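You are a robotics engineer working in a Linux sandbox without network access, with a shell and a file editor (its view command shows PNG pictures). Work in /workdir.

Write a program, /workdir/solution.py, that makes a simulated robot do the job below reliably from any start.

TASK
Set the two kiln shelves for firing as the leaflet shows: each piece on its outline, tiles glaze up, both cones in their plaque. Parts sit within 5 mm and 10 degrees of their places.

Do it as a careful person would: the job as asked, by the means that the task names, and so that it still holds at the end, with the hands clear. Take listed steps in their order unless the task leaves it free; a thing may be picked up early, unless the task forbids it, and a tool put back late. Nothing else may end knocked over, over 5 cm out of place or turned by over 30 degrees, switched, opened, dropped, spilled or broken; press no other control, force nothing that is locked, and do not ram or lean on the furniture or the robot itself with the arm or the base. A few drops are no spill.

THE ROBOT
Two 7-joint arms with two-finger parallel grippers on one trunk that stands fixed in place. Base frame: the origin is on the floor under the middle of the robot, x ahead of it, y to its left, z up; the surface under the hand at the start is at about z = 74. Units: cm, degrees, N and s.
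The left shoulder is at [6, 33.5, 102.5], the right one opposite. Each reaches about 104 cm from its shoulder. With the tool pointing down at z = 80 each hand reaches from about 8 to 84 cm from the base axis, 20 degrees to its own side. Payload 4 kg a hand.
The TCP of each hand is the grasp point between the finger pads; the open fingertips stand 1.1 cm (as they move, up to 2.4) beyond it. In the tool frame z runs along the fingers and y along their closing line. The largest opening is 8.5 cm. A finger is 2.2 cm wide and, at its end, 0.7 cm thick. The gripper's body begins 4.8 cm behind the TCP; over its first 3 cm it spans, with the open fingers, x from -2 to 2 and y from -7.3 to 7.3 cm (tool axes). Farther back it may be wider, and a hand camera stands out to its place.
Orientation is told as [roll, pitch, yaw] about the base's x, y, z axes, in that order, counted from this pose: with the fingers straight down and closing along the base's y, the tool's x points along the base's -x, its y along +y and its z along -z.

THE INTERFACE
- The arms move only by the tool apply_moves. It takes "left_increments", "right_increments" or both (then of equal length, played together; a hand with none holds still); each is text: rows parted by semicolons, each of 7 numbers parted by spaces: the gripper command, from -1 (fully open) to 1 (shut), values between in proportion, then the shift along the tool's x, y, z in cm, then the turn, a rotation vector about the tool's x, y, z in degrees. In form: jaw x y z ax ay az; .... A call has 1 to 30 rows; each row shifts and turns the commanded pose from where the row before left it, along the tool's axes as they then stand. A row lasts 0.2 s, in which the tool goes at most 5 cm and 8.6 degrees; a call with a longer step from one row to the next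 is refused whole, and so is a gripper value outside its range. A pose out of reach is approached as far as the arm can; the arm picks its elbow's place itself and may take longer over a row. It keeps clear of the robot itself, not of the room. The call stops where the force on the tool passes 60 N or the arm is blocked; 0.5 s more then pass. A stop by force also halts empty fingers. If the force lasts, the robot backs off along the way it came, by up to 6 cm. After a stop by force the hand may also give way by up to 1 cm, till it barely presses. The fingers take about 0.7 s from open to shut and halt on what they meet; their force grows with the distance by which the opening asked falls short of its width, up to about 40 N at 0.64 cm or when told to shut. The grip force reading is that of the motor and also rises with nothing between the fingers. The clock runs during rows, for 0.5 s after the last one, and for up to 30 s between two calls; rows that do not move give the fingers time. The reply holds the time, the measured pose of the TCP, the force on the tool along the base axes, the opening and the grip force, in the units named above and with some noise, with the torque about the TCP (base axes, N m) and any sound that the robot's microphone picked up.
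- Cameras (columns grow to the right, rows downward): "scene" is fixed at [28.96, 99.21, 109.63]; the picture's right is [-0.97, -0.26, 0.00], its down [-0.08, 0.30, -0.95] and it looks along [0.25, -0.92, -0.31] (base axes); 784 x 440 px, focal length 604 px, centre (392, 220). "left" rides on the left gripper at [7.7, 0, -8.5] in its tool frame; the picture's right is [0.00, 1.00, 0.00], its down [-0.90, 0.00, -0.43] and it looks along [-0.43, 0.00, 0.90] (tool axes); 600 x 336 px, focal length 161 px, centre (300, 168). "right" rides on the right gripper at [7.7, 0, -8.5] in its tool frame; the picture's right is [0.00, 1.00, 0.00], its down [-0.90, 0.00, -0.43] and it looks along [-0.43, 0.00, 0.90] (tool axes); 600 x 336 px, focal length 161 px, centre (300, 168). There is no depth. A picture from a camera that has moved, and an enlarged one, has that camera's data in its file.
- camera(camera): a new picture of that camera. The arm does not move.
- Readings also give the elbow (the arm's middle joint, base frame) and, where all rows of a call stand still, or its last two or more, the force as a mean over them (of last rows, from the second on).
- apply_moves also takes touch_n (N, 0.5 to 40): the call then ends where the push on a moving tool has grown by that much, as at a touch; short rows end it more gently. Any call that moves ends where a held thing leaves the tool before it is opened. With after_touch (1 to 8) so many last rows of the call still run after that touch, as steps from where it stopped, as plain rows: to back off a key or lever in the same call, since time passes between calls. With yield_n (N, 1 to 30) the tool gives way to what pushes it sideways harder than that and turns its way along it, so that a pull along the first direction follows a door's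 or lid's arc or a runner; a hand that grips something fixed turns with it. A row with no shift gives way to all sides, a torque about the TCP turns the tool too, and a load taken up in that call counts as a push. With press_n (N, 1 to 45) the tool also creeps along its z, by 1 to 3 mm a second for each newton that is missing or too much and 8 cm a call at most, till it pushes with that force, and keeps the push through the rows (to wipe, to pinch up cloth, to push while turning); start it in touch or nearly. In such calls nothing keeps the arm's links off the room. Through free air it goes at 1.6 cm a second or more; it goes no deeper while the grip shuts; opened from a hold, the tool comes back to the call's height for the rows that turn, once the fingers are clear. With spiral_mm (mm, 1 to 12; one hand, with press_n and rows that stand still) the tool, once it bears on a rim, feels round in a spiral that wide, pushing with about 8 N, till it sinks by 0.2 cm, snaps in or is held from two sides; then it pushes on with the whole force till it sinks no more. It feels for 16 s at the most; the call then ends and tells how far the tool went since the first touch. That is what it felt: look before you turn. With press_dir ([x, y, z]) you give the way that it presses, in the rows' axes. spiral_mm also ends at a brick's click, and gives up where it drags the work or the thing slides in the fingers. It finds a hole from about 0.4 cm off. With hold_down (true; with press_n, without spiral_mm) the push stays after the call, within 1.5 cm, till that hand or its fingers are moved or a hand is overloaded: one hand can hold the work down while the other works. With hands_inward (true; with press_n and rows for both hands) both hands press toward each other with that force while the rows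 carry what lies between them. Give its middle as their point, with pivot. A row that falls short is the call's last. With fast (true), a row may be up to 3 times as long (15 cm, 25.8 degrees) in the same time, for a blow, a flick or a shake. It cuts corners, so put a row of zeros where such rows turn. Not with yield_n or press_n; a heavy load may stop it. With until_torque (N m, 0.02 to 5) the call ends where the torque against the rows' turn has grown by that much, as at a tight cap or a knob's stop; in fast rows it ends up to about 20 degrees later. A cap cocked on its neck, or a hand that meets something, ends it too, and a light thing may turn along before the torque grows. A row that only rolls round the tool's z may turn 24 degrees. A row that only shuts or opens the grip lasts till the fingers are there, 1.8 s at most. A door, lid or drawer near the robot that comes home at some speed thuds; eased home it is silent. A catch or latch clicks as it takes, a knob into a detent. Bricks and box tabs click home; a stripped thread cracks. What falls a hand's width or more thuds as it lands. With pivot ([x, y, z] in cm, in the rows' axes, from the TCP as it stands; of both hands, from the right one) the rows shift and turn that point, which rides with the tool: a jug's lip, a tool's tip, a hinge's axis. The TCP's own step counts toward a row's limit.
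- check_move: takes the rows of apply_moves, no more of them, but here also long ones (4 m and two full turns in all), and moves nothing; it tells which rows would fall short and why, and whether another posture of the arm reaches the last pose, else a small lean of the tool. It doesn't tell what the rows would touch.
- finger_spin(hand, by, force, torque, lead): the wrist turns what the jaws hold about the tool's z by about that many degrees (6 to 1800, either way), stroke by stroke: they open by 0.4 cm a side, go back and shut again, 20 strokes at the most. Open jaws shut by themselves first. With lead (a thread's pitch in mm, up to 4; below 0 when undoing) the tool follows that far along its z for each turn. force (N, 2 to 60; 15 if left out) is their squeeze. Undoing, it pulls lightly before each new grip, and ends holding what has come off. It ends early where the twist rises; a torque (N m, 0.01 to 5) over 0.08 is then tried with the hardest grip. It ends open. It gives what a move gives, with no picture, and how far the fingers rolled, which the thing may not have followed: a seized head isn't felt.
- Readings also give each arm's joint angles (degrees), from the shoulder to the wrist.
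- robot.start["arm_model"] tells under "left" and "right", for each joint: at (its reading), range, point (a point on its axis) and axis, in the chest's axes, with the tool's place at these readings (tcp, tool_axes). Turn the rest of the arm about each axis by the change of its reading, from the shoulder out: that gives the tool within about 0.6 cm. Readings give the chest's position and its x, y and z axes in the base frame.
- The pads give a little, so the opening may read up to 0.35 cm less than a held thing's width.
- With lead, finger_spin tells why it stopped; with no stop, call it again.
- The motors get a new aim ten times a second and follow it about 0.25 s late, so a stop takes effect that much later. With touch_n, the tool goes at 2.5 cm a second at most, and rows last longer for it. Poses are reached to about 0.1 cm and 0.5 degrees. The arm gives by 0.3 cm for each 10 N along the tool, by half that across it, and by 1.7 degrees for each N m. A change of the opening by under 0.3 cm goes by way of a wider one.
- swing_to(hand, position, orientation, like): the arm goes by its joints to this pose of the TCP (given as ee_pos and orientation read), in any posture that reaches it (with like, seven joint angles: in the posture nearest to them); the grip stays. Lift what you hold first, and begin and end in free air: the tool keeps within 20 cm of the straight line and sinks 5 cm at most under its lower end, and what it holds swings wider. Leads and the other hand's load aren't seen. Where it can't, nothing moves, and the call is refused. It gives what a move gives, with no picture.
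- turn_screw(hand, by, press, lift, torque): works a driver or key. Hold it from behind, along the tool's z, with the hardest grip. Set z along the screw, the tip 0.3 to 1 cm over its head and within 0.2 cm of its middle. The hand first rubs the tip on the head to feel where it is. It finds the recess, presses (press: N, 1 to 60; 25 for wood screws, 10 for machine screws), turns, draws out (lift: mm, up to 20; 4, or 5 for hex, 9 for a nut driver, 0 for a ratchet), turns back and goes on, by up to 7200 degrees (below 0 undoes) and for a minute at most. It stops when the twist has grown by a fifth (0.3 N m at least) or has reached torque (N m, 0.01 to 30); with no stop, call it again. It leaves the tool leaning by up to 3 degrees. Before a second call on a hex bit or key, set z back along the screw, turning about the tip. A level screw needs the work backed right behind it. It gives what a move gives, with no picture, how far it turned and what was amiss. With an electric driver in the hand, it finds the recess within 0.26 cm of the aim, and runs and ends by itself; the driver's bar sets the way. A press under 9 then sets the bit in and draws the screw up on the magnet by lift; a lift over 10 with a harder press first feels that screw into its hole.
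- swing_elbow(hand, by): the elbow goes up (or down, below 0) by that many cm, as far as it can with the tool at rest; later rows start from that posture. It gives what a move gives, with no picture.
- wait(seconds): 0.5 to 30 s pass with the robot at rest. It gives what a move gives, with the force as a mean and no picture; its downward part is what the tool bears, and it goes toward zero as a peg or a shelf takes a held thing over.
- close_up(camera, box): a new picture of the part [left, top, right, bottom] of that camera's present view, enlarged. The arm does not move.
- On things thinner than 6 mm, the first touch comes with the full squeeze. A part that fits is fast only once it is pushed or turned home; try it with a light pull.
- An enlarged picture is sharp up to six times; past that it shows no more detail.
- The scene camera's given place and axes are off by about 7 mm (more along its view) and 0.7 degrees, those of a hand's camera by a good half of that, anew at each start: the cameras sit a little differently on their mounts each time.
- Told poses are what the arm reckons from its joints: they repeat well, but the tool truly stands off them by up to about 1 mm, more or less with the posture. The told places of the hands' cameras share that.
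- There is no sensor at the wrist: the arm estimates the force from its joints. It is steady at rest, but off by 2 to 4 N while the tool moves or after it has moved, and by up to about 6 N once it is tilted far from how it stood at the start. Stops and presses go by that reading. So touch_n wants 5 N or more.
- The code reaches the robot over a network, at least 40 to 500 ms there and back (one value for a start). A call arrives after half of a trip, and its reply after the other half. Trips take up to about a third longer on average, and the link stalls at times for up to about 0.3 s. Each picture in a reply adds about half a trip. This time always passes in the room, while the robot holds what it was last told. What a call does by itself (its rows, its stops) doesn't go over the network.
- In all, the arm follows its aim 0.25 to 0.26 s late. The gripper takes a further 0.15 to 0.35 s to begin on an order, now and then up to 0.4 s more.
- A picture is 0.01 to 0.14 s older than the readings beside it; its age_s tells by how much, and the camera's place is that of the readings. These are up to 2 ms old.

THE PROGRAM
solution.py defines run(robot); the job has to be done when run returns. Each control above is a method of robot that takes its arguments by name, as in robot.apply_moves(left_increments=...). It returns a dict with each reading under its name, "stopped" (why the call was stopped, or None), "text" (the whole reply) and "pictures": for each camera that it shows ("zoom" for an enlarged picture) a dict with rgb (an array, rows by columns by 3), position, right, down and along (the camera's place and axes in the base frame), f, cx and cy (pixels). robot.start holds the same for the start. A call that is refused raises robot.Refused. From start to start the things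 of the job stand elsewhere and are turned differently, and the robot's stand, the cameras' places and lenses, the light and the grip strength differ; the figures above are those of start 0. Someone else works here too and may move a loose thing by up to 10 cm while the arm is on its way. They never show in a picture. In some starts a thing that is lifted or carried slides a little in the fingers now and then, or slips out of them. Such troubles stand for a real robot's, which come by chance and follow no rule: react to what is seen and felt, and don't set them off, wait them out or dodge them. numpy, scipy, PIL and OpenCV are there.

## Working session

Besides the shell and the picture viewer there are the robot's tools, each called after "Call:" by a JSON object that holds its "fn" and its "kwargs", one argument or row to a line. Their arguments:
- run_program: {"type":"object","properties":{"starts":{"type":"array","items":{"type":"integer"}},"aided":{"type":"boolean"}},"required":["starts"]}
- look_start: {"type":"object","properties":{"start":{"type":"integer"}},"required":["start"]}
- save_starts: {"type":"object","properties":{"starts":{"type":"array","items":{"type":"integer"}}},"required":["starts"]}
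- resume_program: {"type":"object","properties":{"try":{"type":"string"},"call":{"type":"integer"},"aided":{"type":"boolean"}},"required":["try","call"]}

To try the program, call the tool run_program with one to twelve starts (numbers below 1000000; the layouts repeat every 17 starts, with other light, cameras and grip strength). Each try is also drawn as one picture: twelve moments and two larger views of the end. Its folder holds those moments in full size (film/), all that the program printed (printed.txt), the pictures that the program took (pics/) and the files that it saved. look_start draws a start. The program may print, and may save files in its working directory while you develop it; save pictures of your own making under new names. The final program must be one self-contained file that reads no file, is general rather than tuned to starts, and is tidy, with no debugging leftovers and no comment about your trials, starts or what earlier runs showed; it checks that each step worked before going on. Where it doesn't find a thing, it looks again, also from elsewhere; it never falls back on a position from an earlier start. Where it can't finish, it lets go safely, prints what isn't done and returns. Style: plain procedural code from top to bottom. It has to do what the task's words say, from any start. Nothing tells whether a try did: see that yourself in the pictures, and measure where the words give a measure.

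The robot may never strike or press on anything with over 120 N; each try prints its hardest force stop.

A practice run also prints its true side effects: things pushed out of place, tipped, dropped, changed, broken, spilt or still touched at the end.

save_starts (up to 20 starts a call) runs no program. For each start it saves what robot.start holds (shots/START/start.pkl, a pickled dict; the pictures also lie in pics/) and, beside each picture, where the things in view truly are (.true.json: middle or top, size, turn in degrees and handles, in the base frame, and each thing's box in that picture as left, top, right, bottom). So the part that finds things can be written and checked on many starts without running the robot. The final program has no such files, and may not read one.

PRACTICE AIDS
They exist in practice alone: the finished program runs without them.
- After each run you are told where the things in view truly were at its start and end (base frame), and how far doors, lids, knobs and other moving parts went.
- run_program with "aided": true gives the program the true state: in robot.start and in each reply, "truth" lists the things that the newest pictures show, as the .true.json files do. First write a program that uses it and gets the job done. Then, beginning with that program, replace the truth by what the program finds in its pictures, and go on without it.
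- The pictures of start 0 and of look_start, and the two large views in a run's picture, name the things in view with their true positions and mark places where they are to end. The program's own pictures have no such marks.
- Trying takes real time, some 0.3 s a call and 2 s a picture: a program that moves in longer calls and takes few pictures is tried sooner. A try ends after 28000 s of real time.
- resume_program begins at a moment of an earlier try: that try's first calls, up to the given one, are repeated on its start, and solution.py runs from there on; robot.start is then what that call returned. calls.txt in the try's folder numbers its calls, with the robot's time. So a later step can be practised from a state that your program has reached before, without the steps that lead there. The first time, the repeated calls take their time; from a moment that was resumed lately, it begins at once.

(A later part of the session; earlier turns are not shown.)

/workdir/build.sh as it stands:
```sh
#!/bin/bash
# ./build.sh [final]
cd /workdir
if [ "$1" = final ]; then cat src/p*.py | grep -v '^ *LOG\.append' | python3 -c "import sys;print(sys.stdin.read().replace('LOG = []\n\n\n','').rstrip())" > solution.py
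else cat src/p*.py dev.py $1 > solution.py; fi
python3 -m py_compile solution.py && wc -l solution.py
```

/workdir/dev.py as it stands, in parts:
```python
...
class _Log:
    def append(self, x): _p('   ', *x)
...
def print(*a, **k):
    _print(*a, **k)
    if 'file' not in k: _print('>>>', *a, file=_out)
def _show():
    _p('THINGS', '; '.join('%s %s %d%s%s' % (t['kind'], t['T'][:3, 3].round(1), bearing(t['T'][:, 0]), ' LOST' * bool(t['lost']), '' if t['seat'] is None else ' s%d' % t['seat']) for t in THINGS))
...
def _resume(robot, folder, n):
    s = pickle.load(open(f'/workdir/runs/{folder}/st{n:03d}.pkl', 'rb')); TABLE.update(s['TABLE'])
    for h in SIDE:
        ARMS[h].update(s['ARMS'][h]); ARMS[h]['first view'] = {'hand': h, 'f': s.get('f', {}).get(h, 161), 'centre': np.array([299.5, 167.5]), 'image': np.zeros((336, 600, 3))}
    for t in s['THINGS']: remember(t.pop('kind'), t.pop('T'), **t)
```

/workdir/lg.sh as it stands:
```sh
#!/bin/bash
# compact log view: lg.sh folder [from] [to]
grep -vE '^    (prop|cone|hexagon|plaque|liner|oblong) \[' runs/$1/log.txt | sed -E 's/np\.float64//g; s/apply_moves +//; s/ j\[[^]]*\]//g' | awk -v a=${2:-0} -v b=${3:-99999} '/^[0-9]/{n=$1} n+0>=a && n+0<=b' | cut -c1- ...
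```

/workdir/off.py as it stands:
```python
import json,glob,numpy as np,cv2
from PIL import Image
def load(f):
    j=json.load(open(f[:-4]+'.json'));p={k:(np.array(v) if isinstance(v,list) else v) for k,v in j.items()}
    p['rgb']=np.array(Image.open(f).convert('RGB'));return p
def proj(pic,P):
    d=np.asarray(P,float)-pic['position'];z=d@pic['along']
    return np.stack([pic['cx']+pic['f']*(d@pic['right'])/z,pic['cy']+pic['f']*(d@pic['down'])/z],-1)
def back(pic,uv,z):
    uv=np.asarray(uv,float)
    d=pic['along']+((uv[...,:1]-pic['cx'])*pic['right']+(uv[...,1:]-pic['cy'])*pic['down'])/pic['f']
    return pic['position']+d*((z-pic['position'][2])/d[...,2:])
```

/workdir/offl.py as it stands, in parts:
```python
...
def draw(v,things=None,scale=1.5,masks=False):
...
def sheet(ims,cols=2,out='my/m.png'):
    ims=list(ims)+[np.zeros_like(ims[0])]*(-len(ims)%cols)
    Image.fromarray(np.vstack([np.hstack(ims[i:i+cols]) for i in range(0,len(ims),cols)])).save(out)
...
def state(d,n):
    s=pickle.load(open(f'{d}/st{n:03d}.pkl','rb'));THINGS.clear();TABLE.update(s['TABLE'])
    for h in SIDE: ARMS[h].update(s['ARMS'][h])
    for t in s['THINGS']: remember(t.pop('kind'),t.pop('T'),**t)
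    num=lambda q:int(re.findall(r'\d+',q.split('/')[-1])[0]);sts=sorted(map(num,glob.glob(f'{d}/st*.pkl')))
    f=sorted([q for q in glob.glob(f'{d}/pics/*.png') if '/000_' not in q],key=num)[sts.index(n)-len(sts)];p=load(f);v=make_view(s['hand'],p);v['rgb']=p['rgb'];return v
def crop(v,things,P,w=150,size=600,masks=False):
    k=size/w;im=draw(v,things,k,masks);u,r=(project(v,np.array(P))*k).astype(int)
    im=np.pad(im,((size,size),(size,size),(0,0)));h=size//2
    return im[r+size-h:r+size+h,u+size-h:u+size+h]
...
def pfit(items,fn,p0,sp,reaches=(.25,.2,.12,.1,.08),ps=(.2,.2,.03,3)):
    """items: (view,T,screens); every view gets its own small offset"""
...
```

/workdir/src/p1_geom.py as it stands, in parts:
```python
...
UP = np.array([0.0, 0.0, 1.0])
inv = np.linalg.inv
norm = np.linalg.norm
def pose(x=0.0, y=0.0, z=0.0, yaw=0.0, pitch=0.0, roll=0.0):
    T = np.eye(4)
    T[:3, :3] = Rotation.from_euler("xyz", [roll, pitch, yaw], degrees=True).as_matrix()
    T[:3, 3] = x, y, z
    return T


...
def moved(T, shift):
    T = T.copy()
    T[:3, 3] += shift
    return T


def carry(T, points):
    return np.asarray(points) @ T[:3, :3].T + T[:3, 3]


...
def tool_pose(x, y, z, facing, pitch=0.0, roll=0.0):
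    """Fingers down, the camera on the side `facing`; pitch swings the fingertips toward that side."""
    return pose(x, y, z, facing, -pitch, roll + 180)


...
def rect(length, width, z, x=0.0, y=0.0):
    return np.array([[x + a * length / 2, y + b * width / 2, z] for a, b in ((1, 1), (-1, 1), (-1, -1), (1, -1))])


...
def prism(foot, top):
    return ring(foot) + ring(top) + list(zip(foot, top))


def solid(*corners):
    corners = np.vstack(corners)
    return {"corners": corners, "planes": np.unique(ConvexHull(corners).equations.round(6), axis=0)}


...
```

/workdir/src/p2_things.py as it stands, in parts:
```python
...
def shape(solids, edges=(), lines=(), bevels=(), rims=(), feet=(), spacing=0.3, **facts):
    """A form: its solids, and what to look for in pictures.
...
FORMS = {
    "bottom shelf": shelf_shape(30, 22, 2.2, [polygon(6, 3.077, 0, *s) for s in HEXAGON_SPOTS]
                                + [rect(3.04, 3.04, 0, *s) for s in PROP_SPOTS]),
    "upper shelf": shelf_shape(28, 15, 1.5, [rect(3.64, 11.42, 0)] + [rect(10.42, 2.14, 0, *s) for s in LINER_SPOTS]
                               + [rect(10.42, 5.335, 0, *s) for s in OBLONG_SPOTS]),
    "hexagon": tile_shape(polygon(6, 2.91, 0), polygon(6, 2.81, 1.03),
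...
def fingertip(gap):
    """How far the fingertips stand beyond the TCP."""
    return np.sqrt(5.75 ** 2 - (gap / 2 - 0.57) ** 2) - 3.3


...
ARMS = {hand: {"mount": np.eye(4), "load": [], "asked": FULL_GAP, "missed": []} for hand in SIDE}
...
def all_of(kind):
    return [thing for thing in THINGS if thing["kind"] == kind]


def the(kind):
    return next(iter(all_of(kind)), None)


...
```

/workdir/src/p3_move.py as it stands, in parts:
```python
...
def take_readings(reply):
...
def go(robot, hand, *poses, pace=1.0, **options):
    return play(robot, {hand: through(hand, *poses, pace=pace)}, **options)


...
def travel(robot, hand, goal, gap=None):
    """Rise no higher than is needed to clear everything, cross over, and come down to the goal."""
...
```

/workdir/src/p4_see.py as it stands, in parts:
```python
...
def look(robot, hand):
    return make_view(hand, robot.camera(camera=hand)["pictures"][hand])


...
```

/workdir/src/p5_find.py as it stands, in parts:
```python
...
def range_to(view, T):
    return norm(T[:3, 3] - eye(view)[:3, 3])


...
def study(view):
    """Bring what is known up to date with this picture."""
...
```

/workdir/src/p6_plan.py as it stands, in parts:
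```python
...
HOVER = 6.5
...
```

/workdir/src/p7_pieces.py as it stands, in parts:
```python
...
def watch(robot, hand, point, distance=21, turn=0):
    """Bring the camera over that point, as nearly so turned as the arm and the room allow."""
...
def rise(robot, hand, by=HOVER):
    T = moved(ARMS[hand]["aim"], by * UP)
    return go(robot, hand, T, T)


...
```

```bash
cd /workdir && ./lg.sh 029_start31 103 122 260; echo; ./lg.sh 029_start31 303 322 260;  ./lg.sh 029_start31 358 368 260; grep -h "held thing" runs/02*/log.txt | sed -E 's/ j\[[^]]*\]//' | cut -c1-330
```

```text
103 192.1 right n15 [74.79, -29.31, 82.98] [-0.2, 11.9, -168.0] gap 6.48 F[0.5, 1.7, 1.2]  
104 camera right   
    measure hexagon [ 75.09 -29.29  73.99] [0.02 0.24 0.85]
    measure hexagon [ 88.09 -30.89  73.99] [0.04 0.2  0.78]
    measure hexagon [ 78.51 -46.71  73.99] [0.09 0.7  0.9 ]
105 close_up right   
    measure hexagon [ 75.15 -29.3   73.99] [0.07 0.03 0.82]
  plan 0.07s hexagon 1 ('right', [75.2, -29.3, 74.0], [-0.3, 0.0, 2.5, 0.0, 12.0, 0.0], 1.4, [50.8, -10.7, 76.2], (3.7), [])
106 197.3 right n6 [74.85, -29.31, 76.43] [-0.2, 11.9, -168.0] gap 6.48 F[0.8, 1.3, 1.9]  
107 199.6 right n3 [74.86, -29.32, 76.47] [-0.2, 11.9, -168.0] gap 5.08 F[0.6, 1.0, 2.0]  
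108 202.5 right n12 [53.57, -12.85, 81.96] [-0.4, 11.7, 154.6] gap 3.88 F[-2.1, 2.6, 2.3] stopped in row 11 (right hand): the held thing left the tool; the commanded pose is now the measured one ['stopped in row 11 (right hand): the held thing left the tool; t
>>> The hexagon slipped out of the fingers; looking for it.
109 204.5 right n3 [53.76, -13.09, 82.09] [-0.4, 11.9, 154.5] gap 5.68 F[-0.9, 0.8, 3.4]  
110 205.8 right n3 [53.79, -13.13, 88.64] [-0.5, 11.9, 154.5] gap 5.68 F[0.1, 0.3, 1.5]  
111 camera right   
  plan 0.12s hexagon 4 ('right', [65.3, -22.0, 76.2], [0.0, 0.0, 2.3, -60.0, -0.0, 0.0], 1.4, [50.8, -10.7, 76.2], (3.5), [])
  plan 0.12s hexagon 4 ('right', [65.3, -22.0, 76.2], [0.0, 0.0, 2.3, -60.0, -0.0, 0.0], 1.4, [50.8, -10.7, 76.2], (3.5), [])
112 209.2 right n8 [65.45, -22.15, 85.05] [0.1, 0.2, 177.2] gap 6.48 F[-0.3, 0.9, 0.7]  
113 camera right   
114 close_up right   
    measure hexagon [ 65.32 -21.91  76.19] [0.09 1.82 0.95]
  plan 0.06s hexagon 1 ('right', [65.3, -21.9, 76.2], [0.0, 0.0, 2.3, -60.0, -0.0, 0.0], 1.4, [50.8, -10.7, 76.2], (1.4), [])
115 214.1 right n6 [65.4, -22.01, 78.53] [0.1, 0.2, 175.7] gap 6.48 F[-2.1, 0.7, 1.9]  
116 216.1 right n3 [65.41, -22.01, 78.57] [0.1, 0.2, 175.7] gap 5.08 F[-2.2, 0.2, 2.7]  
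117 218.4 right n8 [50.83, -10.7, 80.35] [0.0, 0.2, 148.5] gap 5.08 F[-0.4, 1.1, 1.1]  
118 close_up right   
    in hand hexagon [-0.   -0.03  0.04 -0.    0.09  0.02] 1.0 1.83
119 camera right   
    measure bottom shelf [ 57.27 -16.62  73.99] [0.04 0.01 0.89]
120 220.3 right n2 [50.73, -10.74, 79.79] [0.0, 0.2, 148.5] gap 5.08 F[-0.7, 1.1, 0.3]  
121 222.1 right n5 [50.76, -10.7, 78.59] [-0.1, -0.2, 149.1] gap 5.08 F[-0.9, 0.1, 2.1]  
    lowered to [ 0.03 -0.01  0.04]
122 223.8 right n3 [50.75, -10.66, 78.51] [0.4, -0.4, 149.0] gap 5.68 F[-1.5, -0.7, 1.5]  

303 camera left   
    measure oblong [64.17  3.31 73.99] [0.14 0.31 0.57]
304 close_up left   
    measure oblong [64.19  3.29 73.99] [0.03 0.2  0.57]
  plan 0.04s oblong 1 ('left', [64.2, 3.3, 74.0], [0.3, -0.0, 2.5, 180.0, 12.0, 0.0], 1.4, [61.1, -8.4, 82.8], (4.0), [])
305 524.2 left n6 [64.19, 3.57, 76.44] [0.1, 12.1, 83.7] gap 6.48 F[-0.5, -0.1, 0.6]  
306 526.0 left n3 [64.2, 3.57, 76.46] [0.1, 12.1, 83.7] gap 5.12 F[-0.3, -0.2, 0.8]  
307 528.1 left n9 [62.3, -2.93, 87.12] [0.3, 12.3, 86.1] gap 3.88 F[-1.4, -2.4, -0.1] stopped in row 7 (left hand): the held thing left the tool; the commanded pose is now the measured one ['stopped in row 7 (left hand): the held thing left the tool; the comma
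>>> The oblong slipped out of the fingers; looking for it.
308 530.0 left n3 [62.63, -2.41, 87.09] [0.2, 12.2, 86.4] gap 5.68 F[-2.0, -0.8, -0.4]  
309 531.4 left n3 [62.64, -2.44, 93.59] [0.2, 12.2, 86.4] gap 5.68 F[-1.7, -0.1, 0.3]  
310 camera left   
  plan 0.05s oblong 2 ('left', [64.4, 4.6, 74.0], [0.3, -0.0, 2.5, 180.0, 12.0, 0.0], 1.4, [61.1, -8.4, 82.8], (6.2), [])
  plan 0.05s oblong 2 ('left', [64.4, 4.6, 74.0], [0.3, -0.0, 2.5, 180.0, 12.0, 0.0], 1.4, [61.1, -8.4, 82.8], (6.2), [])
311 534.6 left n7 [64.49, 5.26, 83.03] [0.1, 12.1, 87.7] gap 6.48 F[-0.5, -0.2, -0.7]  
312 camera left   
    measure oblong [64.41  4.59 73.99] [0.05 0.14 0.98]
313 close_up left   
    measure oblong [64.44  4.61 73.99] [0.03 0.12 1.  ]
  plan 0.04s oblong 1 ('left', [64.4, 4.6, 74.0], [0.3, -0.0, 2.5, 180.0, 12.0, 0.0], 1.4, [61.1, -8.4, 82.8], (4.0), [])
314 539.5 left n6 [64.62, 5.12, 76.49] [0.1, 12.0, 87.7] gap 6.48 F[-1.0, -0.9, 1.0]  
315 541.2 left n3 [64.62, 5.11, 76.53] [0.1, 12.1, 87.7] gap 5.08 F[-1.0, -0.3, 1.1]  
316 543.7 left n9 [61.13, -8.1, 87.08] [-0.1, 11.7, 88.8] gap 5.08 F[-0.7, -0.5, -1.8]  
317 close_up left   
    in hand oblong [ 0.23  0.02  0.05  0.    0.09 -0.04] 1.0 1.87
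318 camera left   
    measure upper shelf [ 57.34 -16.58  81.27] [0.07 0.03 0.99]
319 545.6 left n2 [61.13, -7.86, 86.46] [-0.1, 11.7, 88.8] gap 5.08 F[-1.7, -0.6, -0.3]  
320 547.3 left n5 [61.23, -7.96, 85.35] [0.2, 12.1, 88.9] gap 5.08 F[-1.0, 0.8, 0.7]  
    lowered to [ 0.1  -0.02  0.05]
321 549.2 left n3 [61.22, -7.96, 85.34] [0.2, 12.1, 88.9] gap 5.72 F[-1.4, 0.8, 0.6]  
322 550.6 left n3 [61.09, -7.93, 91.82] [0.1, 12.1, 88.9] gap 5.72 F[-1.4, -0.1, -0.8]  
358 623.8 left n3 [79.98, 28.47, 77.48] [0.1, 12.0, 173.8] gap 2.80 F[0.1, -0.8, 0.7]  
359 629.0 left n21 [34.17, 3.33, 79.23] [0.0, 12.0, 60.1] gap 2.80 F[-0.7, 0.9, 0.0]  
360 close_up left   
    in hand cone [-0.04  0.02  0.03 -0.02 -0.11  0.01] 0.97 1.77
361 630.4 left n2 [34.18, 3.36, 78.76] [0.0, 12.0, 60.2] gap 2.80 F[-0.8, -0.1, 0.7]  
362 632.3 left n5 [34.27, 3.28, 77.79] [0.0, 12.0, 59.7] gap 2.80 F[-1.2, 1.2, 1.8] stopped in row 5 (left hand): the force on the tool changed by as much as was asked; the commanded pose now lies on the row's line, as far along as the tool got ["stopped in ro
    lowered to [ 0.09 -0.04  0.15]
363 634.0 left n3 [34.27, 3.28, 77.79] [0.0, 12.0, 59.7] gap 3.40 F[-1.2, 0.9, 1.1]  
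364 635.4 left n3 [34.31, 3.26, 84.27] [0.0, 12.0, 59.7] gap 3.40 F[-0.3, 0.1, 0.6]  
365 camera left   
    measure cone [34.15  3.1  73.99] [0.18 0.04 0.93]
366 close_up left   
    cone turns [(0.98), (0.3), (0.58), (0.54)]
    measure cone [34.15  3.1  73.99] [0.   0.02 0.98]
  plan 0.02s cone 1 ('right', [34.2, 3.1, 74.0], [-0.0, -0.0, 3.5, 180.0, -0.0, 0.0], 1.4, [54.4, -16.5, 83.3], (6.1), [])
  plan 0.02s cone 1 ('right', [34.2, 3.1, 74.0], [-0.0, -0.0, 3.5, 180.0, -0.0, 0.0], 1.4, [54.4, -16.5, 83.3], (6.1), [])
367 641.8 left n23 [44.99, 61.98, 97.96] [0.0, 0.1, -180.0] gap 3.40 F[-0.9, 0.2, 0.0]  
368 648.0 right n25 [34.23, 3.21, 84.09] [-0.1, -0.1, -30.2] gap 3.60 F[-1.3, 0.9, 3.2]  
123 apply_moves  203.4 right n15 [77.24, -30.17, 80.67] [-0.9, 22.2, 177.0] gap 3.88 F[1.3, 2.7, 0.8] stopped in row 7 (right hand): the held thing left the tool; the commanded pose is now the measured one ['stopped in row 7 (right hand): the held thing left the tool; the commanded pose is now the measured one']
290 apply_moves  483.6 left n26 [83.95, 42.04, 93.34] [0.2, 44.9, 124.1] gap 0.75 F[-1.5, -1.2, -0.8] stopped in row 6 (left hand): the held thing left the tool; the commanded pose is now the measured one ['stopped in row 6 (left hand): the held thing left the tool; the commanded pose is now the measured one']
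108 apply_moves  202.5 right n12 [53.57, -12.85, 81.96] [-0.4, 11.7, 154.6] gap 3.88 F[-2.1, 2.6, 2.3] stopped in row 11 (right hand): the held thing left the tool; the commanded pose is now the measured one ['stopped in row 11 (right hand): the held thing left the tool; the commanded pose is now the measured one']
307 apply_moves  528.1 left n9 [62.3, -2.93, 87.12] [0.3, 12.3, 86.1] gap 3.88 F[-1.4, -2.4, -0.1] stopped in row 7 (left hand): the held thing left the tool; the commanded pose is now the measured one ['stopped in row 7 (left hand): the held thing left the tool; the commanded pose is now the measured one']
314 apply_moves  674.0 left n14 [48.74, 3.35, 88.5] [0.5, 0.0, 168.6] gap 3.86 F[-2.2, -1.3, 0.1] stopped in row 12 (left hand): the held thing left the tool; the commanded pose is now the measured one ['heard: thud', 'stopped in row 12 (left hand): the held thing left the tool; the commanded pose is now the measured one']
323 apply_moves  693.8 left n16 [50.03, 10.6, 88.46] [0.1, 0.1, 167.9] gap 3.86 F[-2.2, -2.0, 0.8] stopped in row 12 (left hand): the held thing left the tool; the commanded pose is now the measured one ['heard: thud', 'stopped in row 12 (left hand): the held thing left the tool; the commanded pose is now the measured one']
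```

```bash
cd /workdir && ./lg.sh 029_start30 318 400 150 | grep -v "left n\|right n\|camera" | head -50; grep -n "    liner \[" runs/029_start30/log.txt | tail -20; cat > t8.py <<'EOF'
from offl import *
d='runs/029_start30'
ims=[]
for n in (286,293):
    v=state(d,n);ims.append(draw(v,scale=1.3))
sts=sorted(int(q[-7:-4]) for q in glob.glob(d+'/st*.pkl'))
best=[]
for n in [k for k in sts if k>320]:
    v=state(d,n);best.append((range_to(v,pose(85,45,74)),n))
for _,n in sorted(best)[:2]:
    v=state(d,n);print(n);ims.append(draw(v,scale=1.3))
sheet(ims)
EOF
python3 t8.py
```

```text
    lowered to [0.05 0.04 0.05]
    measure oblong [ 54.57 -13.38  82.73] [0.06 0.72 0.79]
323 close_up right   
    measure oblong [ 54.61 -13.33  82.73] [0.07 0.77 1.  ]
    measure upper shelf [58.21 -5.03 81.23] [0.03 0.   0.87]
    seat oblong 1 [0.02 0.05]
369 swing_elbow  618.2  
371 swing_elbow  622.3  
380 swing_elbow  637.6  
THINGS bottom shelf [58.2 -5.  74. ] 89; leaflet [80. 10. 74.] 0; upper shelf [58.2 -5.  81.2] 90 s0; wall [80. 10. 74.] 0; stand [55.2 31.9 74. ] 91;
>>> Not done. Not in place: liner, cone, cone.
THINGS bottom shelf [58.2 -5.  74. ] 89; leaflet [80. 10. 74.] 0; upper shelf [58.2 -5.  81.2] 90 s0; wall [80. 10. 74.] 0; stand [55.2 31.9 74. ] 91;
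real 826.0356447696686 cpu 39.069582747
51:    liner [87.7 39.  74. ] [0.82 1.   0.89 1.  ]
52:    liner [83.1 52.3 74. ] [1.   1.   0.68 1.  ]
387
330
```

View /workdir/my/m.png

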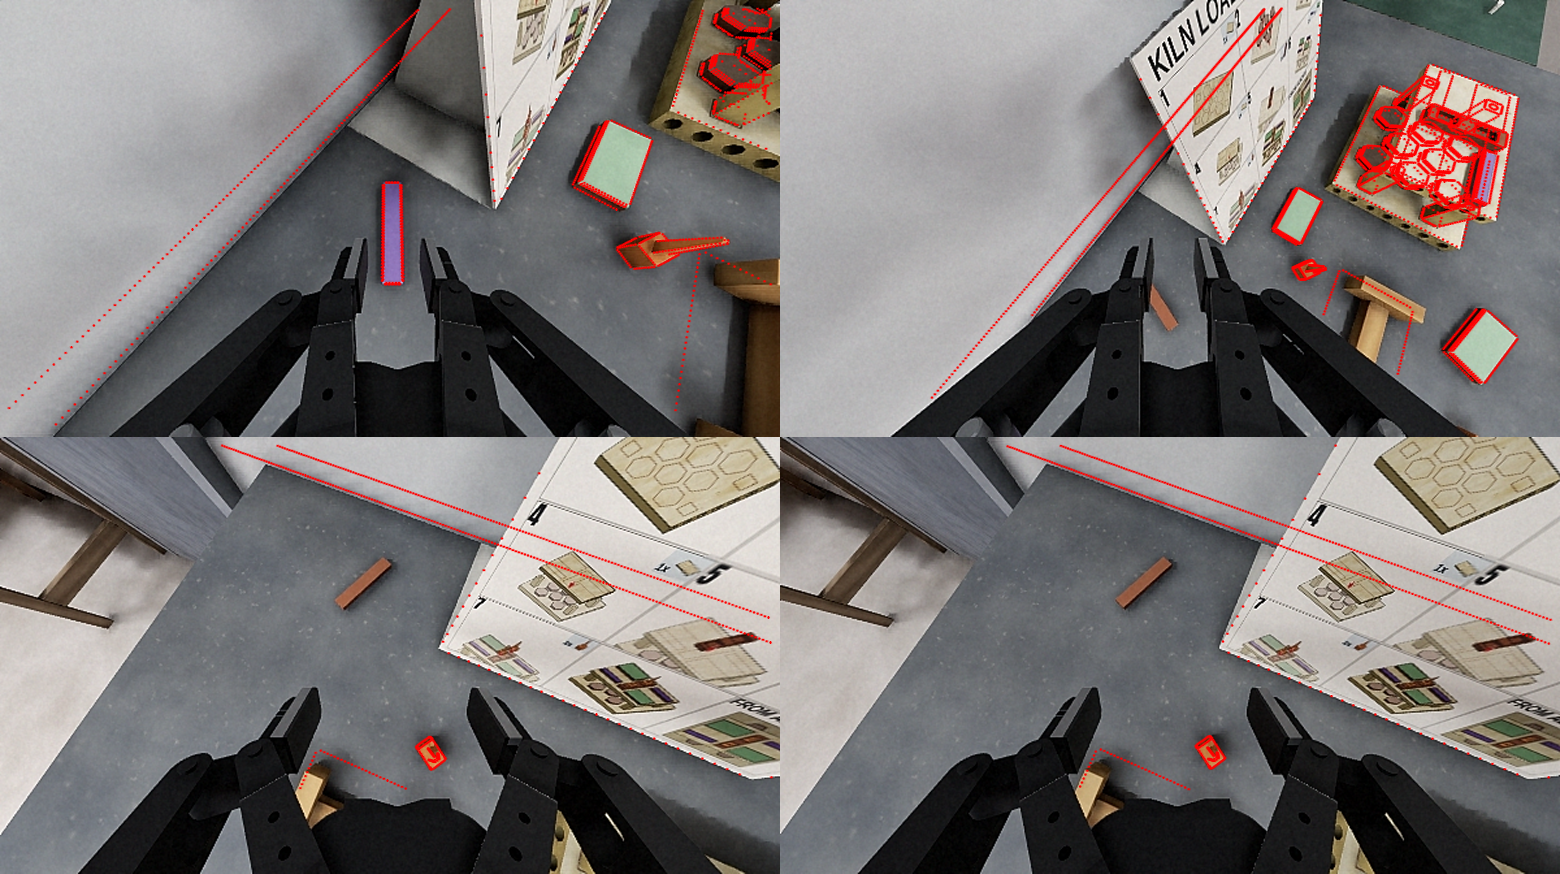

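```bash
cd /workdir && cat > x1.py <<'EOF'
def _run(robot):
    _resume(robot, '029_start36', 326)
    take_readings(robot.start)
    for a in ARMS.values(): a['aim'] = a['at']; a['load'] = []
    hand = 'left'; arm = ARMS[hand]
    study(look(robot, hand)); _show()
    for k, (gap, force, pitch, pull) in enumerate(((2.5, 8, 0, (0, 7, 0)), (0, 6, 25, (0, 4, 0)))):
        piece = sorted(all_of('oblong'), key=lambda p: -p['T'][1, 3])[k]
        top = piece['T'][:3, 3] + 1.03 * UP
        T = tool_pose(*top + (0.4 + 1.1 * np.sin(np.radians(pitch))) * UP, -90, pitch) @ pose(z=-fingertip(max(gap, 0.3)))
        travel(robot, hand, moved(T, HOVER * UP), gap)
        go(robot, hand, T, T)
        go(robot, hand, moved(T, -1.2 * UP), touch_n=force, pace=0.1)
        go(robot, hand, moved(arm['aim'], pull), pace=0.25, press_n=force, press_dir=(-UP @ T[:3, :3]).tolist())
        arm['aim'] = arm['at']
        rise(robot, hand)
        watch(robot, hand, top)
        study(look(robot, hand)); _show()
EOF
./build.sh x1.py
```

```text
1743 solution.py
```

Call:
{"fn": "resume_program", "kwargs": {
  "try": "029_start36",
  "call": 325,
  "aided": true
}}

```text
start 36: the program ran to its end; ended at 733 s after 16 calls; force stops 0; side effects: none; picture: runs/030_start36/film.png
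truly, at the start (base frame, cm): bottom shelf middle [51.4, -5.8, 75.1], turned 2.0 degrees; upper shelf middle [51.0, 33.5, 78.2], turned -83.0 degrees; small hexagon middle [51.7, -27.2, 74.5], turned 0.0 degrees; small hexagon middle [61.2, -44.5, 74.5], turned -150.0 degrees; small hexagon middle [41.6, -25.5, 74.5], turned -4.0 degrees; small hexagon middle [49.1, -38.9, 74.5], turned -39.0 degrees; small hexagon middle [85.3, -37.5, 74.5], turned 17.0 degrees; small hexagon middle [63.1, -28.4, 74.5], turned -97.0 degrees; small hexagon middle [86.4, -15.5, 74.5], turned -98.0 degrees; small hexagon middle [76.5, -25.7, 74.5], turned -87.0 degrees; shelf prop middle [71.8, 2.2, 76.5], turned -114.0 degrees; shelf prop middle [61.8, 11.8, 76.5], turned 133.0 degrees; shelf prop middle [71.5, -13.9, 76.5], turned 158.0 degrees; shelf prop middle [42.8, 12.5, 76.5], turned 125.0 degrees; small oblong middle [67.0, 22.6, 74.5], turned 126.0 degrees; short liner middle [76.3, 28.6, 74.5], turned -89.0 degrees
truly, at the end (base frame, cm): bottom shelf middle [51.4, -5.8, 75.1], turned 2.0 degrees; upper shelf middle [51.5, -5.8, 82.0], turned 3.0 degrees; small hexagon middle [51.3, -2.4, 76.7], turned 2.0 degrees; small hexagon middle [59.1, -0.3, 76.7], turned -88.0 degrees; small hexagon middle [45.6, -6.0, 76.7], turned -58.0 degrees; small hexagon middle [46.0, -12.7, 76.7], turned -58.0 degrees; small hexagon middle [51.6, -9.2, 76.7], turned -58.0 degrees; small hexagon middle [45.5, 0.6, 76.7], turned 2.0 degrees; small hexagon middle [57.4, -12.4, 76.7], turned -178.0 degrees; shelf prop middle [39.8, -11.7, 78.7], turned -178.0 degrees; shelf prop middle [63.0, 0.4, 78.7], turned -178.0 degrees; shelf prop middle [39.4, -0.6, 78.7], turned -178.0 degrees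; small oblong middle [51.6, 11.9, 74.5], turned -174.0 degrees; short liner middle [59.7, -1.1, 83.3], turned 2.0 degrees; witness cone middle [48.5, 54.3, 77.1], turned 104.0 degrees; small oblong middle [49.9, 20.2, 74.5], turned 8.0 degrees
```

```bash
cd /workdir && ./lg.sh 030_start36 0 20 700 | cut -c1-420; python3 -c "
import pickle,glob
t=pickle.load(open(sorted(glob.glob('runs/030_start36/tr*.pkl'))[-1],'rb'));print(type(t),str(t)[:1200])"
```

```text
1 camera left   
THINGS bottom shelf [51.5 -5.8 74. ] 2; leaflet [79.8 13.3 74. ] 0; upper shelf [51.5 -5.7 81.2] -177 s0; wall [79.8 13.3 74. ] 0; stand [51.  33.6 73.9] 96; cone [48.5 54.4 74. ] -164; cone [93.6 43.8 74. ] 11; hexagon [51.3 -2.4 76.2] 2 s0; hexagon [51.6 -9.1 76.2] 62 s1; hexagon [57.3 -5.5 76.2] 62 s2; hexagon [45.7 -6.  76.2] 2 s3; hexagon [57.1  1.2 76.2] 122 LOST s4; hexagon [ 57.4 -12.4  76.2] -57 s5; hexagon 
2 703.2 left n16 [49.72, 13.71, 84.18] [0.2, 0.1, 90.1] gap 2.50 F[-1.2, -0.2, 1.8]  
3 704.8 left n3 [49.71, 13.61, 77.72] [0.0, -0.1, 90.1] gap 2.50 F[-0.5, 0.7, 1.4]  
4 706.5 left n3 [49.75, 13.63, 77.42] [0.0, -0.1, 90.1] gap 2.50 F[-0.1, 0.3, 3.0] stopped in row 3 (left hand): the force on the tool changed by as much as was asked; the commanded pose now lies on the row's line, as far along as the tool got ["stopped in row 3 (left hand): the force on the tool changed by as much as was asked; the commanded pose now lies on the row's line, as far along as the tool got"]
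5 708.6 left n6 [49.83, 20.53, 77.39] [-0.1, 0.1, 90.1] gap 2.50 F[-1.0, -4.6, 7.3]  
6 710.3 left n3 [49.8, 20.68, 83.52] [0.0, -0.1, 90.2] gap 2.50 F[-0.9, 0.4, 1.0]  
7 714.0 left n13 [45.25, 15.91, 86.31] [0.0, 11.9, 155.6] gap 8.50 F[-0.8, 1.0, 0.5]  
8 camera left   
    measure oblong [51.45  8.36 73.96] [0.2  2.14 0.97]
THINGS bottom shelf [51.5 -5.8 74. ] 2; leaflet [79.8 13.3 74. ] 0; upper shelf [51.5 -5.7 81.2] -177 s0; wall [79.8 13.3 74. ] 0; stand [51.  33.6 73.9] 96; cone [48.5 54.4 74. ] -164; cone [93.6 43.8 74. ] 11; hexagon [51.3 -2.4 76.2] 2 s0; hexagon [51.6 -9.1 76.2] 62 s1; hexagon [57.3 -5.5 76.2] 62 s2; hexagon [45.7 -6.  76.2] 2 s3; hexagon [57.1  1.2 76.2] 122 LOST s4; hexagon [ 57.4 -12.4  76.2] -57 s5; hexagon 
9 719.6 left n13 [51.43, 9.45, 84.34] [-0.1, 24.9, 89.9] gap 0.00 F[0.6, -2.0, 0.5]  
10 721.3 left n3 [51.37, 9.47, 77.89] [0.0, 24.9, 90.0] gap 0.00 F[-0.2, -0.9, 0.7]  
11 722.9 left n3 [51.4, 9.47, 77.65] [0.0, 24.9, 90.0] gap 0.00 F[-0.2, -1.0, 1.1] stopped in row 3 (left hand): the force on the tool changed by as much as was asked; the commanded pose now lies on the row's line, as far along as the tool got ["stopped in row 3 (left hand): the force on the tool changed by as much as was asked; the commanded pose now lies on the row's line, as far along as the tool got"]
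12 724.6 left n4 [51.47, 13.27, 77.65] [-0.2, 25.1, 89.9] gap 0.00 F[0.3, -5.3, 6.1]  
13 726.2 left n3 [51.42, 13.41, 83.83] [-0.1, 24.9, 90.0] gap 0.00 F[-0.2, -1.3, 0.0]  
14 swing_elbow  728.3  
15 732.0 left n13 [47.15, 10.87, 86.36] [0.1, 12.0, 151.0] gap 8.50 F[-0.6, 0.6, 0.3]  
16 camera left   
THINGS bottom shelf [51.5 -5.8 74. ] 2; leaflet [79.8 13.3 74. ] 0; upper shelf [51.5 -5.7 81.2] -177 s0; wall [79.8 13.3 74. ] 0; stand [51.  33.6 73.9] 96; cone [48.5 54.4 74. ] -164; cone [93.6 43.8 74. ] 11; hexagon [51.3 -2.4 76.2] 2 s0; hexagon [51.6 -9.1 76.2] 62 s1; hexagon [57.3 -5.5 76.2] 62 s2; hexagon [45.7 -6.  76.2] 2 s3; hexagon [57.1  1.2 76.2] 122 LOST s4; hexagon [ 57.4 -12.4  76.2] -57 s5; hexagon 
THINGS bottom shelf [51.5 -5.8 74. ] 2; leaflet [79.8 13.3 74. ] 0; upper shelf [51.5 -5.7 81.2] -177 s0; wall [79.8 13.3 74. ] 0; stand [51.  33.6 73.9] 96; cone [48.5 54.4 74. ] -164; cone [93.6 43.8 74. ] 11; hexagon [51.3 -2.4 76.2] 2 s0; hexagon [51.6 -9.1 76.2] 62 s1; hexagon [57.3 -5.5 76.2] 62 s2; hexagon [45.7 -6.  76.2] 2 s3; hexagon [57.1  1.2 76.2] 122 LOST s4; hexagon [ 57.4 -12.4  76.2] -57 s5; hexagon 
real 37.491472244262695 cpu 1.944078791
<class 'list'> [{'name': 'bottom shelf', 'centre': [51.4, -5.8, 75.1], 'size': [30.0, 22.0, 2.2], 'yaw': 2.0, 'tilt': 0, 'foot_top_z': [74.0, 76.2]}, {'name': 'upper shelf', 'centre': [51.5, -5.8, 82.0], 'size': [28.0, 15.0, 1.5], 'yaw': 3.0, 'tilt': 0, 'foot_top_z': [81.3, 82.8]}, {'name': 'small hexagon', 'centre': [51.3, -2.4, 76.7], 'size': [5.9, 5.1, 1.0], 'yaw': 2.0, 'tilt': 0, 'foot_top_z': [76.2, 77.2]}, {'name': 'small hexagon', 'centre': [59.1, -0.3, 76.7], 'size': [5.9, 5.1, 1.0], 'yaw': -88.0, 'tilt': 0, 'foot_top_z': [76.2, 77.2]}, {'name': 'small hexagon', 'centre': [57.2, -5.6, 76.7], 'size':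 [5.9, 5.1, 1.0], 'yaw': 2.0, 'tilt': 0, 'foot_top_z': [76.2, 77.2]}, {'name': 'small hexagon', 'centre': [45.6, -6.0, 76.7], 'size': [5.9, 5.1, 1.0], 'yaw': -58.0, 'tilt': 0, 'foot_top_z': [76.2, 77.2]}, {'name': 'small hexagon', 'centre': [46.0, -12.7, 76.7], 'size': [5.9, 5.1, 1.0], 'yaw': -58.0, 'tilt': 0, 'foot_top_z': [76.2, 77.2]}, {'name': 'small hexagon', 'centre': [51.6, -9.2, 76.7], 'size': [5.9, 5.1, 1.0], 'yaw': -58.0, 'tilt': 0, 'foot_top_z': [76.2, 77.2]}, {'name': 'small hexagon', 'centre': [45.5, 0.6, 76.7], 'size': [5.9, 5.1, 1.0], 'yaw': 2.0, 'tilt': 0, 'foot_top_z': [76.2, 7
```

```bash
cd /workdir && sed -n '/def topview/,$p' offl.py; cat > t8.py <<'EOF'
from offl import *
ims=[]
for d in ('runs/029_start30','runs/029_start36','runs/029_start29'):
    sts=sorted(int(q[-7:-4]) for q in glob.glob(d+'/st*.pkl'));c=[]
    for n in sts:
        if n<250: continue
        s=pickle.load(open(f'{d}/st{n:03d}.pkl','rb'));S=[t for t in s['THINGS'] if t['kind']=='stand'][0]['T'];a=s['ARMS'][s['hand']]
        E=a['at']@a['camera'];p=carry(inv(E),S[:3,3]);
        if p[2]>5 and -0.7<p[1]/p[2]<0.15 and abs(p[0]/p[2])<1.2: c.append((norm(p),n))
    k=0
    for _,n in sorted(c):
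        v=state(d,n)
        if v['f']>200: continue
        ims.append(crop(v,all_of('stand'),the('stand')['T'][:3,3]+2*UP,w=240,size=500));k+=1;print(d,n)
        if k==2: break
sheet(ims,3)
EOF
python3 t8.py
```

```text
def topview(extra=(),title='',k=4):
    im=np.full((100*k,130*k,3),255,np.uint8);px=lambda c:np.int32(np.c_[(65-c[:,1])*k,(100-c[:,0])*k])
    for t in THINGS:
        for s in t['solids']: cv2.polylines(im,[cv2.convexHull(px(s['corners']))],True,{**COL,'prop':(160,160,0)}.get(t['kind'],(0,0,0)),1,cv2.LINE_AA)
    for s in extra: cv2.polylines(im,[cv2.convexHull(px(s['corners']))],True,(0,0,255),1,cv2.LINE_AA)
    for h in SIDE: cv2.circle(im,tuple(px(shoulder(h)[None])[0]),5,(0,0,0))
    cv2.putText(im,title,(10,25),0,.8,(0,0,0));im[-1]=0;im[:,-1]=0;return im
runs/029_start30 258
runs/029_start30 389
runs/029_start36 390
runs/029_start36 334
runs/029_start29 381
runs/029_start29 348
```

View /workdir/my/m.png

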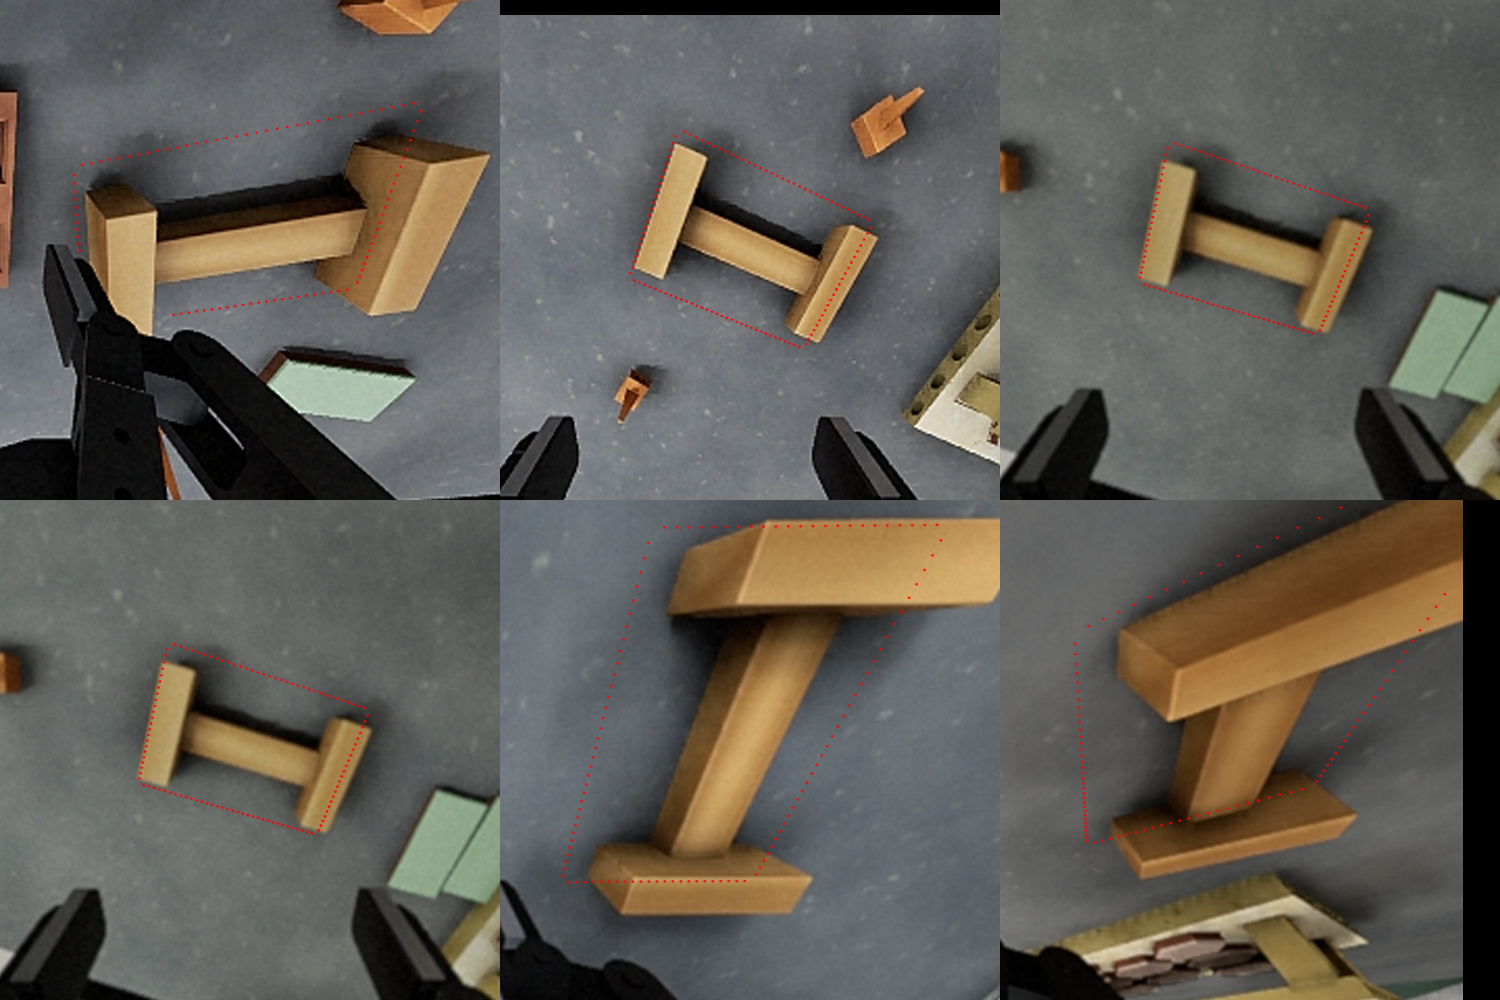

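```bash
cd /workdir && sed -n '/^def pfit/,/^def topview/p' offl.py | tail -6; cat > t8.py <<'EOF'
from offl import *
def fn(L,W,b,s,h,H):
    bars=[(rect(b,W,0,x),rect(b,W,H,x)) for x in (L/2-b/2,b/2-L/2)]+[(rect(L-2*b,s,0),rect(L-2*b,s,h))]
    return shape([solid(*q) for q in bars],[e for q in bars for e in prism(*q)])
ims=[]
for d,ns in (('runs/029_start30',(258,389)),('runs/029_start36',(390,334)),('runs/029_start29',(381,348))):
    vs=[]
    for n in ns:
        v=state(d,n);vs.append(v)
    T=the('stand')['T']
    r=pfit([(v,T,()) for v in vs],fn,(16.5,10,2.5,2.5,3.0,3.5),(1,1,.5,.5,.5,.05),reaches=(.6,.5,.4,.3,.2,.12,.1))
    print(r)
FORMS['stand']=fn(*(r[0] if isinstance(r,tuple) else r)[:6])
for d,n in (('runs/029_start30',258),('runs/029_start36',390),('runs/029_start29',381)):
    v=state(d,n);ims.append(crop(v,all_of('stand'),the('stand')['T'][:3,3]+2*UP,w=240,size=500))
sheet(ims,3)
EOF
python3 t8.py
```

```text
        def res(y):
            f=fn(*(p0+y[:n]));return np.concatenate([misses([{**e,'points':f['points'][e['seen']]}],P(y,i)) for i,e in enumerate(found) if e])
        x=solve(res,w,x,list(sp)+list(ps)*len(items),reach/2)
    r=res(x);print(fn.__name__,(p0+x[:n]).round(3),'med',np.median(abs(r[w>.5])).round(3),'\n',x[n:].reshape(-1,4).round(2).tolist())
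    dots=old
def topview(extra=(),title='',k=4):
fn [16.305  8.879  2.326  2.798  3.396  3.461] med 0.02 
 [[0.04, 0.02, -0.01, 0.03], [0.03, 0.05, 0.0, 0.02]]
None
fn [16.35   8.937  2.251  2.782  2.63   3.501] med 0.047 
 [[0.0, 0.01, -0.0, -0.01], [0.0, 0.01, 0.0, 0.06]]
None
fn [16.338  8.936  2.356  2.851  3.398  3.411] med 0.021 
 [[-0.19, -0.04, -0.01, -0.25], [-0.13, 0.01, 0.01, -0.23]]
NoneTraceback (most recent call last):
  File "/workdir/t8.py", line 13, in <module>
    FORMS['stand']=fn(*(r[0] if isinstance(r,tuple) else r)[:6])
                       ~~~~~~~~~~~~~~~~~~~~~~~~~~~~~~~~~~~~^^^^
TypeError: 'NoneType' object is not subscriptable
```

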